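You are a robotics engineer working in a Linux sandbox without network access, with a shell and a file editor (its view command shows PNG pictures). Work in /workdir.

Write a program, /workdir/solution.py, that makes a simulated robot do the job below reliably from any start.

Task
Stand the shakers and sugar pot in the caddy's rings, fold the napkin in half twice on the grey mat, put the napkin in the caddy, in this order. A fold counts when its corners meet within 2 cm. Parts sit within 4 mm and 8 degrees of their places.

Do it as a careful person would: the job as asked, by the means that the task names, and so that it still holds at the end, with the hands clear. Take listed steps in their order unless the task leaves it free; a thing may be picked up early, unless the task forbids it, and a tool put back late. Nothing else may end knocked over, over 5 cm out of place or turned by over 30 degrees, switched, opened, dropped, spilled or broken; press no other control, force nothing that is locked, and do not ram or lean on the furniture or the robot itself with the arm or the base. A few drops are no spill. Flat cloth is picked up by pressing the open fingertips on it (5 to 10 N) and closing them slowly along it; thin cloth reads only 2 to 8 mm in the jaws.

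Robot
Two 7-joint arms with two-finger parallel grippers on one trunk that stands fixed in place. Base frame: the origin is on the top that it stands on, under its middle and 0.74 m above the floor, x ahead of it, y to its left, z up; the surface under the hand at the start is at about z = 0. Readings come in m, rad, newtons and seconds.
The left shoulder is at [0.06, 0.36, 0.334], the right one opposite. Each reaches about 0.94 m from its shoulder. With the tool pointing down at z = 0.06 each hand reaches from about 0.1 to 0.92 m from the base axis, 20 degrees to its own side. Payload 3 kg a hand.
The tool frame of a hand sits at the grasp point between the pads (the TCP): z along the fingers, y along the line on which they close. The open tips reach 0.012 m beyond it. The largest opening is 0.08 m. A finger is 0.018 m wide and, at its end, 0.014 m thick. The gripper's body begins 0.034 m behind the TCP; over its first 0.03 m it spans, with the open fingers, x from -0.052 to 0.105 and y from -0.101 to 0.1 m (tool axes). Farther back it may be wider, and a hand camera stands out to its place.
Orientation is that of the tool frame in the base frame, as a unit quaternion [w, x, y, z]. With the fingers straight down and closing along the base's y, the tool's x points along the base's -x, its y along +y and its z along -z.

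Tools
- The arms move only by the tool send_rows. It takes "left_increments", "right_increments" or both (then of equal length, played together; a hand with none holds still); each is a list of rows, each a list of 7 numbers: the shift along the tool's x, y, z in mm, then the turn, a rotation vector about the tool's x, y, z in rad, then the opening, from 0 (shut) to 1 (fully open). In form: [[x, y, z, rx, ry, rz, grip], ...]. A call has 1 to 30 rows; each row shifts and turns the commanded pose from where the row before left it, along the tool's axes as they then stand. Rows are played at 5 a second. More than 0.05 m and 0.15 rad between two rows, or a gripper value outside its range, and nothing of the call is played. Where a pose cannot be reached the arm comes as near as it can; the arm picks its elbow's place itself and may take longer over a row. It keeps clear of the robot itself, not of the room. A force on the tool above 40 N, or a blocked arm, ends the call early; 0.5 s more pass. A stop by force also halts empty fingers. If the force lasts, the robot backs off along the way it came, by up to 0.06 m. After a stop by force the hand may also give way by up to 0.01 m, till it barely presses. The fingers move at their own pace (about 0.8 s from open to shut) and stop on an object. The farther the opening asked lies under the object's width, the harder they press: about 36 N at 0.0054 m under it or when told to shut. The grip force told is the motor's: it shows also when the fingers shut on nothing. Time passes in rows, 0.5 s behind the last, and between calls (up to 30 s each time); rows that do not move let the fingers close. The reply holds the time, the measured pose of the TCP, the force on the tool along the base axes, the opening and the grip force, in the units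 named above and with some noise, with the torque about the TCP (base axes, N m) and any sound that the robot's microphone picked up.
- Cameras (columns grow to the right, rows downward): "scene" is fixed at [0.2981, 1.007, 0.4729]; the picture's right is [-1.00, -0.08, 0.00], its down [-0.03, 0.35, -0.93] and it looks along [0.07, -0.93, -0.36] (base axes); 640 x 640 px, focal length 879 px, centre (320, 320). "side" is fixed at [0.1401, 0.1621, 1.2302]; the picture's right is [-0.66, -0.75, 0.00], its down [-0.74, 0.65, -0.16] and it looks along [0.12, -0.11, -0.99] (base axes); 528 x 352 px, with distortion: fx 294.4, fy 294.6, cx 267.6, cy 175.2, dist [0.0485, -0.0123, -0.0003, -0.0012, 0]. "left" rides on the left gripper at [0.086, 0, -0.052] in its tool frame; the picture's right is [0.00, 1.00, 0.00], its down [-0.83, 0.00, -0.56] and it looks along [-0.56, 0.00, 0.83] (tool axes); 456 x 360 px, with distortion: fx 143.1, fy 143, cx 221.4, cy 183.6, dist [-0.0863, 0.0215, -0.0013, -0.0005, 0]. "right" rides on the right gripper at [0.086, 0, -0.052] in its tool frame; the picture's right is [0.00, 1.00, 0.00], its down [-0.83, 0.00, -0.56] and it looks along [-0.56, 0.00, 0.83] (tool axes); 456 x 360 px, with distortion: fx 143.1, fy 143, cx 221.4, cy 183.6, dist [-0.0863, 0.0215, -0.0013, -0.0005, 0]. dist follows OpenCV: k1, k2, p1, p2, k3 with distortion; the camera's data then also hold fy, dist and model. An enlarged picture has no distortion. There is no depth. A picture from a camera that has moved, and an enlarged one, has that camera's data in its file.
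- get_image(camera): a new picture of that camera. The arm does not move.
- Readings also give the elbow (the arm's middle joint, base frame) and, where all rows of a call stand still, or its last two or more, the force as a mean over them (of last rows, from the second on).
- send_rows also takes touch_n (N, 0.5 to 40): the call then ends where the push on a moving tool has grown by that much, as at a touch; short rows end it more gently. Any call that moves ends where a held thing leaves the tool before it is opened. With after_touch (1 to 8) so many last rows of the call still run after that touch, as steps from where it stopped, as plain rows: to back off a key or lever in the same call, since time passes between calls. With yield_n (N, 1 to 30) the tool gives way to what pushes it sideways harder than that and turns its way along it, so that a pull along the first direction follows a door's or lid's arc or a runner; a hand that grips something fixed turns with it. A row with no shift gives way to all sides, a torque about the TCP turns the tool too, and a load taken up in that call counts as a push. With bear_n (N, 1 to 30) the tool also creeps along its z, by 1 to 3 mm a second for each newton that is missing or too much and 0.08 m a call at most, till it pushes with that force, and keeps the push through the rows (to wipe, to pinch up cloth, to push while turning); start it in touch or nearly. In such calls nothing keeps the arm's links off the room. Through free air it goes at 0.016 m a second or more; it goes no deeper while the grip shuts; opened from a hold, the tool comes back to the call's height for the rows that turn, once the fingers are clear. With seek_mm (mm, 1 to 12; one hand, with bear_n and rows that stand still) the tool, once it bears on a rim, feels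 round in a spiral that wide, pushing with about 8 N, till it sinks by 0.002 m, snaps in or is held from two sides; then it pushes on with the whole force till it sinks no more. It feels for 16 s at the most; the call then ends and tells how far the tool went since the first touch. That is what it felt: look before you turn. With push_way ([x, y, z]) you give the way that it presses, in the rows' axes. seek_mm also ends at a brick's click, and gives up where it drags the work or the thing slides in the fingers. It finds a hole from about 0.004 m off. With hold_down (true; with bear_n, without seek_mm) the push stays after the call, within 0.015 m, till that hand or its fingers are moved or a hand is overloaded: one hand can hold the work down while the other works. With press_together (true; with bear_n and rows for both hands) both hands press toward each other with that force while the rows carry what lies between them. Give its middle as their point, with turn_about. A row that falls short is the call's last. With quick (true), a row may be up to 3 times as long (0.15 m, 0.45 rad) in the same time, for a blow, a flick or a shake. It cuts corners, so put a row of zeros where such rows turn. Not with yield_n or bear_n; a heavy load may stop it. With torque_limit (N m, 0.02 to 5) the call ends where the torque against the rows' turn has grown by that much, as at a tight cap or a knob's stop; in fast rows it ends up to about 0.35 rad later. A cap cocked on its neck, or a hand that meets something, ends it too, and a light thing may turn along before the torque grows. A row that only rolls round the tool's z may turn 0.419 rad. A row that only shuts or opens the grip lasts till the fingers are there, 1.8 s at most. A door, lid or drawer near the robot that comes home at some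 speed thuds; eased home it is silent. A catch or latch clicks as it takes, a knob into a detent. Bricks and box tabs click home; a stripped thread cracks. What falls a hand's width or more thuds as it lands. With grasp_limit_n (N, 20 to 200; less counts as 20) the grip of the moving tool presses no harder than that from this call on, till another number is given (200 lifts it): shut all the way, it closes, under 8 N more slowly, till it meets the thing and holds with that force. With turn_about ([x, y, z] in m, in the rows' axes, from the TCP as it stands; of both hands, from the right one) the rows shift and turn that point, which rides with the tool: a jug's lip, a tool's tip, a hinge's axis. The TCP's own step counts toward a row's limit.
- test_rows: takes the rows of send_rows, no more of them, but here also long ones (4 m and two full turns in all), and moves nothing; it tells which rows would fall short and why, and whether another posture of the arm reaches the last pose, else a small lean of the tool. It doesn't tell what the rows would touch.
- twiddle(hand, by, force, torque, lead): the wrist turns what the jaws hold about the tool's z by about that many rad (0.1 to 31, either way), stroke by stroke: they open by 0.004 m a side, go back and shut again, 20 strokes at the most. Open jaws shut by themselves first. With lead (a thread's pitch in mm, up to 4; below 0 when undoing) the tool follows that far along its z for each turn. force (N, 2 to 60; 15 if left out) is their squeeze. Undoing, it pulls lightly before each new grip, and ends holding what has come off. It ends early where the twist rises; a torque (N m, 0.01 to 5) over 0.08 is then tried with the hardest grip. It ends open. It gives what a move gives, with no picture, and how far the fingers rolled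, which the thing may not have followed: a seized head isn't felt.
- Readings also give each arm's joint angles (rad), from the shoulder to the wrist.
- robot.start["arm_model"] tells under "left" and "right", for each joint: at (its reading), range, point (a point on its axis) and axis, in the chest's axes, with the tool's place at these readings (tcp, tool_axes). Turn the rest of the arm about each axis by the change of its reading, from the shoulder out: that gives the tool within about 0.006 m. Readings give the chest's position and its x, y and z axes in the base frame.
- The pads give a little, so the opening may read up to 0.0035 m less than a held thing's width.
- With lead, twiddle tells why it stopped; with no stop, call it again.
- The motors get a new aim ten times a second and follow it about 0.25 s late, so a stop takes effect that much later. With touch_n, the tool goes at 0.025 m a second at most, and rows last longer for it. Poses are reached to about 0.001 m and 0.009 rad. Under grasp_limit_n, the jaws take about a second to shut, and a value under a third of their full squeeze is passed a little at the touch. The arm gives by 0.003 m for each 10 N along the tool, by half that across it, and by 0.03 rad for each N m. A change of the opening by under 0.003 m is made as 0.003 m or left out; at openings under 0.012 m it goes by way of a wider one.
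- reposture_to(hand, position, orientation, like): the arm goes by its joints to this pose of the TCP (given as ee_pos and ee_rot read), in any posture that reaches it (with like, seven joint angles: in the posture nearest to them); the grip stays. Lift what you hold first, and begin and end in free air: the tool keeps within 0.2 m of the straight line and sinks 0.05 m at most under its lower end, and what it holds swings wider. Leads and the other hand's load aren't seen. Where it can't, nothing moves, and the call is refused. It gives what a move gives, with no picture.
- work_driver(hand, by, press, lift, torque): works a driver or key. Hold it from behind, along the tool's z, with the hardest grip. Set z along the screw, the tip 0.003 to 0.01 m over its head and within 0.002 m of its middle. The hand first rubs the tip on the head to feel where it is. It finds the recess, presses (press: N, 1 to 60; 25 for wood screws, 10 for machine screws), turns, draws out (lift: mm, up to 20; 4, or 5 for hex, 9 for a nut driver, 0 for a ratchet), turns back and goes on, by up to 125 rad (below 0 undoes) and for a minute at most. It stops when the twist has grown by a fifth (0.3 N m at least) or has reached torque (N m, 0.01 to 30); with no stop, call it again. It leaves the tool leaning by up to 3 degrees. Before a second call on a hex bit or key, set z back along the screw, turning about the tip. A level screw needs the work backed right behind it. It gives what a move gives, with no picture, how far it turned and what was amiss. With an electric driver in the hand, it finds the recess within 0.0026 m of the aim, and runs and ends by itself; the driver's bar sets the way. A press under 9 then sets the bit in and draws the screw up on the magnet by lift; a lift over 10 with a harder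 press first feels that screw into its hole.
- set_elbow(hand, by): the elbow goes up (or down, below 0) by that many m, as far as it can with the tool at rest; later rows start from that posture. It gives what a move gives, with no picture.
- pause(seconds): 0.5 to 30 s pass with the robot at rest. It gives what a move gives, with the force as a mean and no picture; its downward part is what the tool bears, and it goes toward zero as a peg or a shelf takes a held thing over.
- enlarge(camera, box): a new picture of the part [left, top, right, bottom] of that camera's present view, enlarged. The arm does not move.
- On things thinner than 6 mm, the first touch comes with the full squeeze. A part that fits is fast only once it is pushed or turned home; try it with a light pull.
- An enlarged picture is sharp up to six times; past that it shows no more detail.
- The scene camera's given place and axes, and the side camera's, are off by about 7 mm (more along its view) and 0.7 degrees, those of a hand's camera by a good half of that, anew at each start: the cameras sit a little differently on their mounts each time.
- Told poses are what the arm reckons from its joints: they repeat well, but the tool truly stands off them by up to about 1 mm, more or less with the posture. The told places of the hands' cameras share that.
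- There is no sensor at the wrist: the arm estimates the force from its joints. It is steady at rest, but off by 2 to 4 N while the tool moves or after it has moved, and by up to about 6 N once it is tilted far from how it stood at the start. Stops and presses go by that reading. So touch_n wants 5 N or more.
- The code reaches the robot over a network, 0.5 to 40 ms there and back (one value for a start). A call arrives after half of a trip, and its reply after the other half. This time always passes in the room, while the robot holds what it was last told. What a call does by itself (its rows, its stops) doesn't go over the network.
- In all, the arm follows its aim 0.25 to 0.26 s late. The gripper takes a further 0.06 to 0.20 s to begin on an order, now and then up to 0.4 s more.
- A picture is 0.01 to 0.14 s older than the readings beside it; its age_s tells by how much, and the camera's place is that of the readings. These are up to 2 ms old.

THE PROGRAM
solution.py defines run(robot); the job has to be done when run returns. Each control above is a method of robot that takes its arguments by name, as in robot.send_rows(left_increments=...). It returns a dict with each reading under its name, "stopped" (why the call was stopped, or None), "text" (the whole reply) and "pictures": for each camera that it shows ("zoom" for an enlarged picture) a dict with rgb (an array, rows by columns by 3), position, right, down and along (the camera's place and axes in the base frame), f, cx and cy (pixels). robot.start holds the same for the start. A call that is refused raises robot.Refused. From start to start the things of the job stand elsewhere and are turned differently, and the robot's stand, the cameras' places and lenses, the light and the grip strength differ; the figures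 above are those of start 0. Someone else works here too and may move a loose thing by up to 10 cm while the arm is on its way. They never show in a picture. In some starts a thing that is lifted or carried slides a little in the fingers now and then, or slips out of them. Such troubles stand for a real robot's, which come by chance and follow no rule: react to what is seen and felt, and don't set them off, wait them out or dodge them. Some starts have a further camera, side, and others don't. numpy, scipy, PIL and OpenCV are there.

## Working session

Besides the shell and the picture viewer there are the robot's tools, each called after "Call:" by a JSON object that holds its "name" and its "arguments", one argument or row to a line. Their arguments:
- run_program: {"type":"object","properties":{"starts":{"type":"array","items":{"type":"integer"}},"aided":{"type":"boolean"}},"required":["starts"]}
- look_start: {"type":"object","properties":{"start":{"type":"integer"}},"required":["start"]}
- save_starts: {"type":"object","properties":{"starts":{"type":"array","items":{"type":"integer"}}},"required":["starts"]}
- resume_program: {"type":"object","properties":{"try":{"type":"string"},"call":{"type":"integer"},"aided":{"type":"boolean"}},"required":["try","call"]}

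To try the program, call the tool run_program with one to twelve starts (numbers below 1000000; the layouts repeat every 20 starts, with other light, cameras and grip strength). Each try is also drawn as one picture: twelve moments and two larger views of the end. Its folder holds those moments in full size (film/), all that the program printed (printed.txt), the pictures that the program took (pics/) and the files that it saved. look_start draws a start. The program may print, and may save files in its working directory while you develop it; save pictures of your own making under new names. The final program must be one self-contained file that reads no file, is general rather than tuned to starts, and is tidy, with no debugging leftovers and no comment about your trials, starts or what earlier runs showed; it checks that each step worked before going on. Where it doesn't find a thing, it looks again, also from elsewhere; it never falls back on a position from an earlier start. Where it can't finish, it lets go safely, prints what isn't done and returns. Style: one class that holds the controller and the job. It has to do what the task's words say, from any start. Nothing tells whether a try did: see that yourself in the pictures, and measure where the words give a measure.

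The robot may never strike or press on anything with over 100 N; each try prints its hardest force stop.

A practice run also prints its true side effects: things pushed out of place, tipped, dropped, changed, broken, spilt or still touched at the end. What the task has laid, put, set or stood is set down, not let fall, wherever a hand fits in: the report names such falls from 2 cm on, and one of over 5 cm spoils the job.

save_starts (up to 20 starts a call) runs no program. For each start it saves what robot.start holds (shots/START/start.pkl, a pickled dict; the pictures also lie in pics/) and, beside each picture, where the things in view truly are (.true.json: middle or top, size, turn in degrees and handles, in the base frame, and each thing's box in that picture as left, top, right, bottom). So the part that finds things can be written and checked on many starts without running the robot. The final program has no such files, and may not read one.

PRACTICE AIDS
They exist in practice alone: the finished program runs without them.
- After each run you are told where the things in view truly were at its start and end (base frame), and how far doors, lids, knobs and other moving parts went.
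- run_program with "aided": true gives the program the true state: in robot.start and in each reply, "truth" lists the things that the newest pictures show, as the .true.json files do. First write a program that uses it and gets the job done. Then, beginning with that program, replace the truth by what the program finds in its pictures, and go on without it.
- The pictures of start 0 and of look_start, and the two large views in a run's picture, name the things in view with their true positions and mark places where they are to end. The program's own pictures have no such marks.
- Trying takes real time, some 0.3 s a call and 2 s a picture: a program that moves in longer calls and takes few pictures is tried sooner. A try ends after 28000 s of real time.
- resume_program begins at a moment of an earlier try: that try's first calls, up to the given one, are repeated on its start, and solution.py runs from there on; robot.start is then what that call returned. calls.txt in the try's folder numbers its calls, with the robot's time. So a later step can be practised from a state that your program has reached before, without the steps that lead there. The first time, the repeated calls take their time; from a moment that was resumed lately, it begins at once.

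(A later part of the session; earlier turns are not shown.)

```bash
cd /workdir; ls; wc -l src/*.py; cat e.py; cat mk.sh; cat dev.py
```

```text
base.py
dev.py
e.py
f1.py
f2.py
kin.py
kl.sh
ks.py
lg.sh
lib.py
mk.sh
mont.py
mounts018.pkl
nv.py
ortho.py
pics
pk.py
pv.py
runs
shots
solution.py
src
start0
t.py
t_cal.py
v
   11 src/00_head.py
   44 src/05_const.py
   70 src/10_geom.py
  122 src/20_pics.py
  184 src/30_things.py
  125 src/40_napkin.py
   43 src/45_hand.py
  183 src/60_ctrl.py
  250 src/70_stand.py
  330 src/80_napkin.py
 1362 total
@guarded
def run(robot):
    job=begin(robot); skip_things(job); job.serve_napkin()
cd /workdir; cat src/[0-8]*.py dev.py e.py > solution.py; python3 -c "import ast;ast.parse(open('solution.py').read())"; python3 -m pyflakes solution.py 2>/dev/null | grep -v "imported but\|redefinition" | head


# ================= dev harness
import pickle, time, builtins, traceback, sys
np.set_printoptions(precision=4, suppress=True, linewidth=220)
_LOG = None
_R = None
def print(*a):
    global _LOG
    if _LOG is None: _LOG = open('log.txt', 'w')
    builtins.print('[%d %.0fs]' % (_R.n, _R.t), *a, file=_LOG, flush=True)
def say(*a): builtins.print(*a)
class Proxy:
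    def __init__(s, robot):
        global _R
        _R = s; s.r = robot; s.start = robot.start; s.Refused = robot.Refused; s.n = 0; s.t = 0; s.truth = robot.start.get('truth'); s.job = None
    def __getattr__(s, name):
        f = getattr(s.r, name)
        def call(**k):
            r = f(**k); s.n += 1; s.t = r.get('t', s.t)
            if r.get('truth'): s.truth = r['truth']
            if r.get('stopped') and 'limit' in r['stopped']: print('STOP', [(np.round(r[h+'_ft_force']).tolist(), np.round(r[h+'_ee_pos'],3).tolist(), r[h+'_grip_width'], np.round(r[h+'_joint angles'],2).tolist()) for h in HANDS if h in r['stopped']])
            if name != 'test_rows':
                extra = [l for l in r['text'].split('\n') if l and not l.startswith(('left_', 'right_', 'chest', 't:', 'left joints', 'right joints', 'stops so far', 'zoom', 'picture'))]
                if extra and name not in ('enlarge', 'get_image'): print('   >>', sys._getframe(2).f_code.co_name, ' | '.join(extra)[:230])
            elif 'fall short' in r['text']: print('   test', r['text'][:110])
            for cam, p in r.get('pictures', {}).items():
                j = s.job
                pickle.dump({**p, 'truth': r.get('truth'), 'hand': k.get('camera'), 'mount': j.mount.get(k.get('camera'), np.zeros(6)), 'mat': j.mat, 'caddy': j.caddy,
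                             'poses': {h: (j.position(h), j.rotation(h).as_matrix(), j.width(h)) for h in HANDS}}, open('p%03d.pkl' % s.n, 'wb'))
                print('   pic', k.get('camera'), sys._getframe(2).f_code.co_name, sys._getframe(1).f_code.co_name)
            return r
        return call
def begin(robot, state=None):
    """state: folder of an earlier try, when resuming"""
    P = Proxy(robot)
    if state:
        st = pickle.load(open(state + '/state.pkl', 'rb')); P.start = pickle.load(open(state + '/start.pkl', 'rb'))
    job = CaddyJob(P); P.job = job
    if state:
        job.__dict__.update(st); job.reading = P.pause(seconds=0.5)
        job.opening = {h: (job.width(h) if job.width(h) > 0.008 else 0.0) for h in HANDS}
    pickle.dump({k: v for k, v in P.start.items()}, open('start.pkl', 'wb'))
    return job
def keep(job):
    pickle.dump({k: v for k, v in job.__dict__.items() if k not in ('robot', 'reading', 'opening', 'lens')}, open('state.pkl', 'wb')); print('KEEP')
def guarded(f):
    def run(robot):
        try: f(robot)
        except Exception:
            print(traceback.format_exc()); say('EXC', traceback.format_exc().strip().split('\n')[-1][:110])
    return run
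def trueK(job, tag, look=True):
    T = _R.r.get_image(camera='side').get('truth') if look else _R.truth
    if look: _R.n += 1
    for t in T or []:
        if t['name'] == 'napkin':
            K = np.array(t['own_corners']); g = [round(length(K[i] - K[j]) * 1000) for i, j in ((0,1),(2,3),(0,3),(1,2),(0,2),(1,3))]
            print('K', tag, (K * 1000).round().astype(int).tolist(), 'open', t['lies_open'], 'top', t['top_z'], 'gaps', g); return K
def skip_things(job):
    job.find_workplace(); job.locate_caddy(); job.filled = {0, 1, 2}
def snap(job, point, half, cam='scene'):
    v = make_view(_R.start['pictures'][cam]); c = project(v, np.array(point, float)); r = v['f'] * half / length(point - v['eye'])
    size = np.array(v['rgb'].shape[1::-1]); box = np.r_[np.clip(c - r, 0, size - 20), np.clip(c + r, 20, size)]
    job.robot.enlarge(camera=cam, box=box.astype(int).tolist())
def between(job): return (job.position('left') + job.position('right')) / 2
def variant(first):
    import os
    return max(int(d[:3]) for d in os.listdir('/workdir/runs') if d[:3].isdigit() and os.path.exists('/workdir/runs/' + d + '/calls.txt')) + 1 - first
```

```bash
cd /workdir; cat src/05_const.py src/80_napkin.py
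```

```text
OTHER = {"left": "right", "right": "left"}
FULL_OPENING, CLEAR_HEIGHT, STEEP = 0.08, 0.15, 0.9
WRIST_MIDDLE, WRIST_RANGE = {"left": -0.785, "right": 0.785}, 2.7
SURVEY_POSES = (("right", (0.27, 0.24), (0.09, -0.28)), ("right", (0.27, 0.24), (0.05, -0.08)),
                ("left", (0.27, 0.24), (0.15, 0.23)), ("right", (0.3, -0.15), (0.12, -0.15)),
                ("left", (0.45, 0.2), (0.0, 0.12)), ("right", (0.4, -0.15), (0.03, 0.15)))

# The caddy's shape in its own frame: origin in the tray's middle, rings toward -x.
TRAY_HALF, TRAY_WALL, CADDY_FLOOR, CADDY_TOP = 0.1155, 0.004, 0.005, 0.026
RING_WALL = 0.0027
RINGS = (("shaker", (-0.147, -0.0777), 0.019), ("sugar pot", (-0.147, 0.0), 0.026),
         ("shaker", (-0.147, 0.0777), 0.019))

# Outline (radius, height) of each thing, rims seen from the side, and its coloured band.
THINGS = {
    "shaker": {"radius": 0.017, "hold": 0.049, "band": (0.036, 0.046), "rims": ((0.0158, 0.0555),),
               "outline": ((0.0165, 0.0), (0.017, 0.05), (0.0158, 0.0655), (0.012, 0.07), (0.007, 0.073))},
    "sugar pot": {"radius": 0.024, "hold": 0.046, "band": (0.016, 0.034), "rims": ((0.022, 0.049), (0.022, 0.053)),
                  "outline": ((0.0235, 0.0), (0.024, 0.045), (0.022, 0.053))},
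}
THING_TOP = 0.073
ANY_YAW = (None, *np.arange(24) * np.pi / 12)
Thing = namedtuple("Thing", "kind place yaw floor")
Corner = namedtuple("Corner", "point inward merit index")
NAPKIN = 0.335
Grip = namedtuple("Grip", "place inward rotation flap", defaults=(0.0,))
# An edge is pinched MARGIN from the corner, with one fingertip FLAP inside the edge and the other RUN_UP outside it.
MARGIN, FLAP, RUN_UP = 0.018, 0.028, 0.021
# The tool's height with its fingertips on the bare mat, its aim for pressing them on with some 7 N, a cloth's thickness.
TIP_HEIGHT, PRESS_HEIGHT, LAYER = 0.012, 0.0099, 0.002
# On a short edge the hands stand back to back: their wrists' pitch, and the margins at the fold and at the open corner.
BACK_TO_BACK, SHORT_MARGINS = -0.18, (0.015, 0.027)
# Stations of a hand that lays an edge: how far beyond the edge's place, the fingertips' height, the opening.
# A pinch folds the edge over, and once let go that strip stands up. It is either stroked down, or taken again by its
# faces, bent the other way and let fall, after which it lies flat.
SET_DOWN = ((-0.053, 0.022, 0.0), (-0.038, 0.005, 0.0))
OPEN_UP = ((-0.038, 0.005, 0.008), (-0.038, 0.005, 0.022))
STROKE = (*[(-0.018, 0.005, 0.06)] * 3, *((-0.014 + 0.004 * k, 0.002, 0.052 - 0.0076 * k) for k in range(6)),
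          (0.006, 0.002, 0.014), (0.006, 0.012, 0.014))
TAKE_AGAIN = (*[(-0.031, 0.004, 0.036)] * 3, *((-0.029 + 0.002 * k, 0.003, 0.03 - 0.006 * k) for k in range(5)),
              *[(-0.019, 0.003, 0.0)] * 4)
BEND_BACK = ((-0.019, 0.024, 0.0), (-0.057, 0.024, 0.0), (-0.077, 0.014, 0.0))
BRING_OVER = ((-0.045, 0.044, 0.0), (-0.023, 0.029, 0.0))
LET_FALL = (*[(-0.02, 0.029, 0.012)] * 3, (-0.013, 0.032, 0.045), *[(-0.007, 0.035, 0.08)] * 2)

    # ------------------------------------------------------------ handling cloth

    def on_mat(self, ahead, from_left):
        """The place on the mat that lies so far ahead of its middle and so far in from its left edge."""
        return in_frame(self.mat, (ahead, self.mat[4] / 2 - from_left))

    def lane(self, far, ahead):
        """A place for the napkin's middle line, far in from the mat's left edge and at least so far from the trunk."""
        return self.on_mat(max(0.02, ahead - self.mat[0]), far)

    def cloth_in(self, view, z):
        return outline_of(view, hide_caddy(view, cloth_mask(view), self.caddy), z)

    def see_napkin(self):
        """The outline of the whole napkin, from above."""
        self.park("left")
        centres = [self.on_mat(-0.1, -0.1), self.on_mat(0.02, 0.2), self.caddy[:2], self.on_mat(-0.05, -0.25),
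                   self.on_mat(0.02, 0.38)]
        for centre in centres if self.napkin is None else [self.napkin] + centres:
            for half in (0.27, 0.33):
                stand = np.clip(centre, self.on_mat(-0.03, 0.33), [self.on_mat(0.1, 0.0)[0], self.caddy[1]])
                view = self.look_from_above("right", centre, half, stand - centre + [0.05, 0.0], top=0.02)
                z = LAYER * 2 ** self.folds
                outline = self.cloth_in(view, z)
                if outline is None or area_of(outline) < 0.08 * NAPKIN ** 2:
                    break
                pixels, centre = project(view, at(outline, z)), outline.mean(0)
                if pixels.min() > 3 and np.all(pixels.max(0) < np.array(view["rgb"].shape[1::-1]) - 4):
                    self.napkin = centre
                    trueK(self, "seen%d" % self.folds, False)
                    return outline
        raise RuntimeError("the napkin wasn't found")

    def edge_grip(self, hand, corner, way, backs, pitches=(0.0, 0.25, -0.2)):
        """A grip beside a corner, on the edge that leaves it anticlockwise (way 1) or clockwise (-1); None if none.

        The back of the hand faces along that edge (back 1) or the other way (-1).
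        """
        along, inward = turned(corner.inward, -way * np.pi / 4), turned(corner.inward, way * np.pi / 4)
        for pitch in pitches:
            for back in backs:
                grip = Grip(corner.point + MARGIN * along + FLAP * inward, inward,
                            pointing_down(heading(back * along), pitch), FLAP)
                position, rotation, opening = astride(grip, z=0.004)
                points = position + rotation.apply(hand_points(opening))
                if (length(position[:2] - self.shoulder[hand][:2]) > 0.37 and self.reaches(hand, position, rotation)
                        and clearance(points, self.posts(None), self.fence()) > 0.003):
                    return grip
        return None

    def way_to(self, hand, grip):
        """Poses from where the hand is to above a grip; the turning is done a little short of it."""
        position, rotation, opening = astride(grip, z=0.07)
        return [(*pose, opening) for pose in self.route(hand, self.pose(hand), (position - [0.015, 0.0, 0.0], rotation),
                                                        CLEAR_HEIGHT)]

    def can_pinch(self, grips):
        return self.feasible({hand: self.way_to(hand, grip) + [astride(grip), (at(grip.place, 0.18),)]
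                              for hand, grip in grips.items()})

    def pinch(self, grips, layers=1):
        """Pick up an edge; a hand that misses it tries again farther in."""
        self.move({hand: self.way_to(hand, grip) for hand, grip in grips.items()})
        for hand in grips:
            self.bend_wrist(hand)
        for deeper in (0.0, 0.012):
            missing = {hand: deepened(grip, deeper) for hand, grip in grips.items() if not self.holds_cloth(hand)}
            if missing:
                self.close_on_edge(missing, layers)
        self.held = list(grips)
        self.check_hold()

    def bend_wrist(self, hand):
        """Swing the elbow out if the wrist is nearly straight: like that the arm can't tell how hard it presses."""
        if abs(self.reading[hand + "_joint angles"][5]) < 0.33:
            self.reading = self.robot.set_elbow(hand=hand, by=-0.05)

    def close_on_edge(self, grips, layers):
        """Press the open fingertips down astride an edge and bring the outer one slowly to the inner one."""
        down, left = [(1.0, z) for z in (0.04, 0.03, 0.02, 0.008, 0.003, 0.0, 0.0, 0.0)], 1.0
        for _ in range(3):
            closing = [(part, 0.0) for part in np.linspace(left, 0, 2 + int(10 * left))[1:]]
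            if self.attempt(self.move, {hand: [astride(grip, layers, *station) for station in down + closing]
                                        for hand, grip in grips.items()}, grasp_limit_n=200):
                break
            down, left = [], min(1.0, max(self.width(hand) / (grip.flap + RUN_UP) for hand, grip in grips.items()))
        print("press", [(self.position(hand)[2], self.reading[hand + "_ft_force"][2], self.reading[hand + "_joint angles"][5]) for hand in grips])
        self.opening.update(dict.fromkeys(grips, 0.0))
        self.attempt(self.move, {hand: [(self.position(hand) + z * UP,) for z in (0.006, 0.014)] for hand in grips})
        print("pinch", [(self.position(hand), self.width(hand)) for hand in grips])

    def holds_cloth(self, hand):
        return self.opening[hand] == 0 and self.width(hand) > 0.0006

    def check_hold(self):
        if not all(self.holds_cloth(hand) for hand in self.held):
            raise RuntimeError("the napkin isn't in the fingers")

    def carry(self, grips, stations, floor=0.0, step=0.015):
        """Take the hands through stations: how far inward of their grips, the tips' height over a floor, the opening."""
        self.move({hand: [(at(grip.place + inward * grip.inward, TIP_HEIGHT + floor + z), grip.rotation, *opening)
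                          for inward, z, *opening in stations] for hand, grip in grips.items()}, step)
        self.check_hold()

    def drop_edge(self, grips, floor, release=OPEN_UP + STROKE):
        """Set the held edge down at the grips' places, floor high, let it go and lift the hands."""
        self.carry(grips, SET_DOWN, floor)
        trueK(self, "laid")
        self.held = []
        self.carry(grips, release, floor, 0.03)
        self.lift_hands(grips)

    def lay_edge(self, target, floor):
        """Lay the held edge flat on the ends of the free one, which are looked at again, and lift the hands."""
        grips = edge_grips(target, -1)
        self.carry(grips, ((-0.09, 0.075),) + SET_DOWN, floor)
        trueK(self, "laid")
        self.held = []
        self.carry(grips, OPEN_UP + TAKE_AGAIN, floor, 0.02)
        print("again", [self.width(hand) for hand in grips])
        trueK(self, "again")
        self.held = [hand for hand in grips if self.holds_cloth(hand)]
        self.carry(grips, BEND_BACK, floor)
        seen, inward = self.corners_near(target, 0.022, 0.06), grips["left"].inward
        grips = edge_grips([old if new is None else old + (new - old) @ inward * inward
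                            for old, new in zip(target, seen)], -1)
        self.carry(grips, BRING_OVER, floor)
        self.held = []
        self.carry(grips, LET_FALL, floor)
        self.lift_hands(grips)

    def lift_hands(self, hands):
        """Lift hands from the cloth; the left one backs out from under the right arm as it rises."""
        ways = {"left": ((0.0, 0.02, 0.06), (0.0, 0.13, 0.17)), "right": ((0.0, 0.0, 0.08), (-0.02, 0.0, 0.2))}
        self.move({hand: [(at(self.position(hand)[:2] + (x, y), z),) for x, y, z in ways[hand]] for hand in hands})

    # ------------------------------------------------------------ spreading the napkin

    def novelty(self, point):
        return -0.35 * sum(length(point - place) < 0.04 for place in self.tried)

    def drag_onto_mat(self, corners):
        """Pull the napkin by one corner across the mat."""
        goal = self.on_mat(0.12, 0.4)
        for corner in sorted(corners, key=lambda c: c.inward @ unit(goal - c.point) - c.merit - self.novelty(c.point)):
            for hand, way in ((hand, way) for hand in HANDS[::-1] for way in (1, -1)):
                grip = self.edge_grip(hand, corner, way, (1, -1))
                if grip:
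                    end = goal if hand == "right" else self.on_mat(0.0, 0.24)
                    self.tried.append(corner.point)
                    self.park(OTHER[hand])
                    self.pinch({hand: grip})
                    onward = unit(end - grip.place)
                    yaw = yaw_of(grip.rotation) + wrap(2 * (heading(onward) - heading(grip.inward))) / 2
                    if not self.reaches(hand, at(end, 0.02), pointing_down(yaw)):
                        yaw = yaw_of(grip.rotation)
                    self.move({hand: [(at(grip.place + 0.03 * onward, 0.06),),
                                      (at(end - 0.03 * onward, 0.05), pointing_down(yaw))]}, 0.03)
                    self.napkin, self.tried = end - 0.2 * onward, []
                    self.drop_edge({hand: Grip(end + 0.038 * onward, onward, pointing_down(yaw))}, LAYER)
                    return
        raise RuntimeError("no corner of the napkin can be reached")

    def corner_pair(self, corners, rim):
        """The two corners likeliest to be neighbours, and grips for both hands at them; None if there are none."""
        pairs = []
        for first in corners:
            for second in corners:
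                span = length(second.point - first.point)
                way = 1 if (second.index - first.index) % rim < rim / 2 else -1
                if 0.21 < span < NAPKIN + 0.035 and unit(second.point - first.point) @ unit([1.0, -1.0]) > -0.35:
                    apart = np.interp(span, (0.23, 0.29), (0.2, 0.0))
                    grips = {"left": self.edge_grip("left", first, way, (1,), (-apart, 0.0, 0.25)),
                             "right": self.edge_grip("right", second, -way, (-1,), (apart, 0.25, -0.2))}
                    merit = sum(corner.merit + self.novelty(corner.point) for corner in (first, second))
                    if all(grips.values()):
                        pairs.append((merit + 3 * min(span, NAPKIN) + (second.point - first.point)[0] / span,
                                      (first, second), grips))
        pairs.sort(key=lambda pair: -pair[0])
        return next((pair[1:] for pair in pairs if self.can_pinch(pair[2])), None)

    def swing(self, stations, *arguments, **options):
        """Take both hands through stations: their middle, height, span from left to right hand, and lean apart."""
        def pose(side, middle, z, span, lean):
            if lean is None:
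                return at(middle + side * span / 2, z), None
            pitch = lean * (side < 0) * np.interp(middle[1] - self.shoulder["right"][1], (0.07, 0.22), (0.8, 0.0))
            pitch += side * np.interp(length(span), (0.21, 0.29), (0.22, 0.0))
            return (at(middle + side * span / 2, z),
                    leaning(pointing_down(heading(span), pitch), lean * (0.85 - 0.15 * side), -side * left_of(span)))

        self.move({hand: [pose(side, *station) for station in stations] for hand, side in zip(HANDS, (-1, 1))},
                  *arguments, **options)
        self.check_hold()

    def hang(self, grips):
        """Lift the napkin by two pinched corners and pull it taut over the mat's left edge. Returns the hands' span."""
        across, start = direction(self.mat[2]), self.lane(0.02, 0.412)
        span = grips["right"].place - grips["left"].place
        middle, width = grips["left"].place + span / 2, min(length(span), NAPKIN - 0.045) - 0.003
        aside = middle + [0.0, max(0.0, start[1] - 0.07 - grips["left"].place[1])]
        self.swing([(middle, 0.05, span, None), (aside, 0.17, span, 0.15),
                    ((aside + start) / 2, 0.28, width * unit(unit(span) + across), 0.4),
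                    (start, 0.37, width * across, 0.4)], 0.035)
        self.swing([(start, 0.37, (NAPKIN - 0.02) * across, None)], touch_n=5)
        span = (length(self.position("right") - self.position("left")) - 0.004) * across
        print("span", span, [self.reading[hand + "_ft_force"] for hand in HANDS])
        return span

    def lay_out(self, span):
        """Lay the hanging napkin out over the mat from left to right, and let go."""
        end = min(0.335, self.on_mat(0.0, 0.0)[1] - self.shoulder["right"][1] - 0.01)
        self.swing([(self.lane(far, 0.44), z, span, lean) for far, z, lean in
                    ((0.0, 0.35, 0.35), (0.03, 0.315, 0.35), (0.11, 0.27, 0.35), (0.24, 0.12, 0.15),
                     (end - 0.025, 0.05, 0.0))], 0.03)
        self.napkin = self.lane(0.2, 0.44)
        self.tried = [self.lane(end + 0.038, 0.44) + side * (span / 2 + MARGIN * unit(span)) for side in (-1, 1)]
        self.drop_edge(edge_grips(self.tried, -1), LAYER)

    # ------------------------------------------------------------ folding

    def corners_near(self, expected, reach, half):
        """The ends of the napkin's free edge, each as the hand on its side sees it; None for one that doesn't lie well."""
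        along, found = unit(expected[1] - expected[0]), []
        for hand, place, side in zip(HANDS, expected, (-1, 1)):
            outline = self.cloth_in(self.look(hand, place, half), 0.007)
            corners = [corner for corner in ([] if outline is None else corners_of(outline))
                       if length(corner.point - place) < reach and corner.inward @ (left_of(along) - side * along) > 1.0]
            print("free", hand, (place * 1000).round(), [((c.point * 1000).round(), round(c.merit, 2)) for c in corners])
            best = max(corners, key=lambda corner: corner.merit, default=None)
            found.append(best.point if best and best.merit > 0.2 else None)
        trueK(self, "mid", False)
        return found

    def fold_hanging(self, span):
        """Trail the hanging napkin's lower half onto the mat and lay the held edge back on the free one.

        Returns False, with the napkin hanging again, if its free corners don't lie well.
        """
        far = min(0.315, self.on_mat(0.0, 0.0)[1] - self.shoulder["right"][1] - 0.01)
        self.swing([(self.lane(far - back, ahead), z, span, lean) for back, ahead, z, lean in
                    ((0.215, 0.407, 0.36, 0.5), (0.0, 0.407, 0.355, 0.5), (0.025, 0.4, 0.315, 0.5),
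                     (0.115, 0.38, 0.28, 0.45), (0.275, 0.38, 0.2, 0.2), (0.305, 0.38, 0.115, 0.0),
                     (0.26, 0.38, 0.125, 0.0), (0.205, 0.38, 0.11, 0.0))], 0.026)
        expected = [self.lane(far - 0.075, 0.39) + [0.01, 0.0] + side * unit(span) * NAPKIN / 2 for side in (-1, 1)]
        target = self.corners_near(expected, 0.06, 0.11)
        if any(corner is None for corner in target) or length(target[1] - target[0]) < 0.92 * NAPKIN:
            self.swing([(self.lane(0.04, 0.412), 0.37, span, 0.35)], 0.03)
            return False
        self.napkin = np.mean(target, 0) + NAPKIN / 4 * left_of(unit(span))
        self.lay_edge(target, 2 * LAYER)
        self.folds = 1
        return True

    def fold_once(self, outline):
        """Bring the napkin a stage nearer to its first fold: onto the mat, spread out, or folded."""
        corners = corners_of(outline)
        share = area_of(outline) / NAPKIN ** 2
        print("open", round(share, 2), [((c.point * 1000).round().astype(int).tolist(), round(c.merit, 2)) for c in corners])
        pair = self.corner_pair(corners, len(outline)) if share > 0.33 else None
        if pair is None:
            return self.drag_onto_mat(corners)
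        (first, second), grips = pair
        clean = (min(first.merit, second.merit) > 0.45 and length(second.point - first.point) > NAPKIN - 0.025
                 and grips["left"].inward[1] < -0.8)
        self.tried += [first.point, second.point]
        grips = {hand: deepened(grip, 0.0 if clean else 0.007) for hand, grip in grips.items()}
        self.pinch(grips)
        span = self.hang(grips)
        if not (clean and (self.fold_hanging(span) or self.fold_hanging(span))):
            self.lay_out(span)

    def fold_again(self, corners):
        """Fold the far end of the halved napkin onto its near end, after drawing that away from the trunk."""
        ends = np.minimum(corners[[2, 1]], [self.fence() - 0.095, np.inf])
        grips = edge_grips(ends, -1, FLAP + 0.004)
        self.pinch(grips, 2)
        trueK(self, "held")
        near, inward, place = corners[[3, 0]], grips["right"].inward, grips["right"].place
        top = place[0] - min(self.fence() - 0.11, 0.6)
        self.carry(grips, ((0.0, 0.02), (top, 0.19), (top + 0.025, 0.115), (top + 0.07, 0.1)))
        expected = near - ((near - place) @ inward - top - 0.2)[:, None] * inward
        _, corner = self.corners_near(expected, 0.06, 0.11)
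        if corner is None:
            raise RuntimeError("the near end of the napkin doesn't lie well")
        self.napkin = corner + (ends[0] - ends[1]) / 2 - NAPKIN / 4 * inward
        grips = edge_grips([corner + ends[0] - ends[1], corner], -1, 0.012)
        self.carry(grips, ((-0.1, 0.075),), 4 * LAYER)
        self.drop_edge(grips, 4 * LAYER)
        self.folds = 2

    def put_in_caddy(self, corners):
        """Lift the folded napkin by its open edge and trail it into the tray."""
        half = length(corners[3] - corners[0]) / 2
        ends = edge_grips([in_frame(self.caddy, (0.085, side * half)) for side in (1, -1)], 1)
        grips = edge_grips(corners[[3, 0]], 1, FLAP + 0.006)
        self.pinch(grips, 4)
        trueK(self, "held")
        self.carry(grips, ((0.0, 0.02), (0.05, 0.1), (0.08, 0.23)), step=0.02)
        self.carry(ends, ((-0.18, 0.23),), step=0.025)
        self.carry(ends, ((-0.18, 0.155), (-0.155, 0.125), (-0.09, 0.07)), step=0.012)
        self.napkin = self.caddy[:2]
        self.drop_edge(ends, CADDY_FLOOR + 4 * LAYER, OPEN_UP + ((-0.028, 0.01, 0.05), (-0.028, 0.03, 0.05)))

    def in_caddy(self, outline):
        """Whether an outline is that of the folded napkin, lying within the tray's walls."""
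        box = bounding_box(outline)
        reach = np.abs(turned(outline - self.caddy[:2], -self.caddy[2])).max()
        print("tray", box, reach, area_of(outline) / NAPKIN ** 2)
        return reach < TRAY_HALF + 0.003 and area_of(outline) > max(0.14 * NAPKIN ** 2, 0.75 * box[3] * box[4])

    def serve_napkin(self):
        for _ in range(8):
            try:
                outline = self.see_napkin()
                if self.folds == 2 and self.in_caddy(outline):
                    return
                if self.folds and not is_folded(outline, self.folds):
                    raise RuntimeError("bad fold")
                    self.folds = 0
                if self.folds == 0:
                    self.fold_once(outline)
                else:
                    keep(self)
                    (self.fold_again, self.put_in_caddy)[self.folds - 1](quadrangle(outline))
            except RuntimeError as trouble:
                print(f"Trouble: {trouble}")
                raise
        raise RuntimeError("the napkin isn't folded and in the caddy")
```

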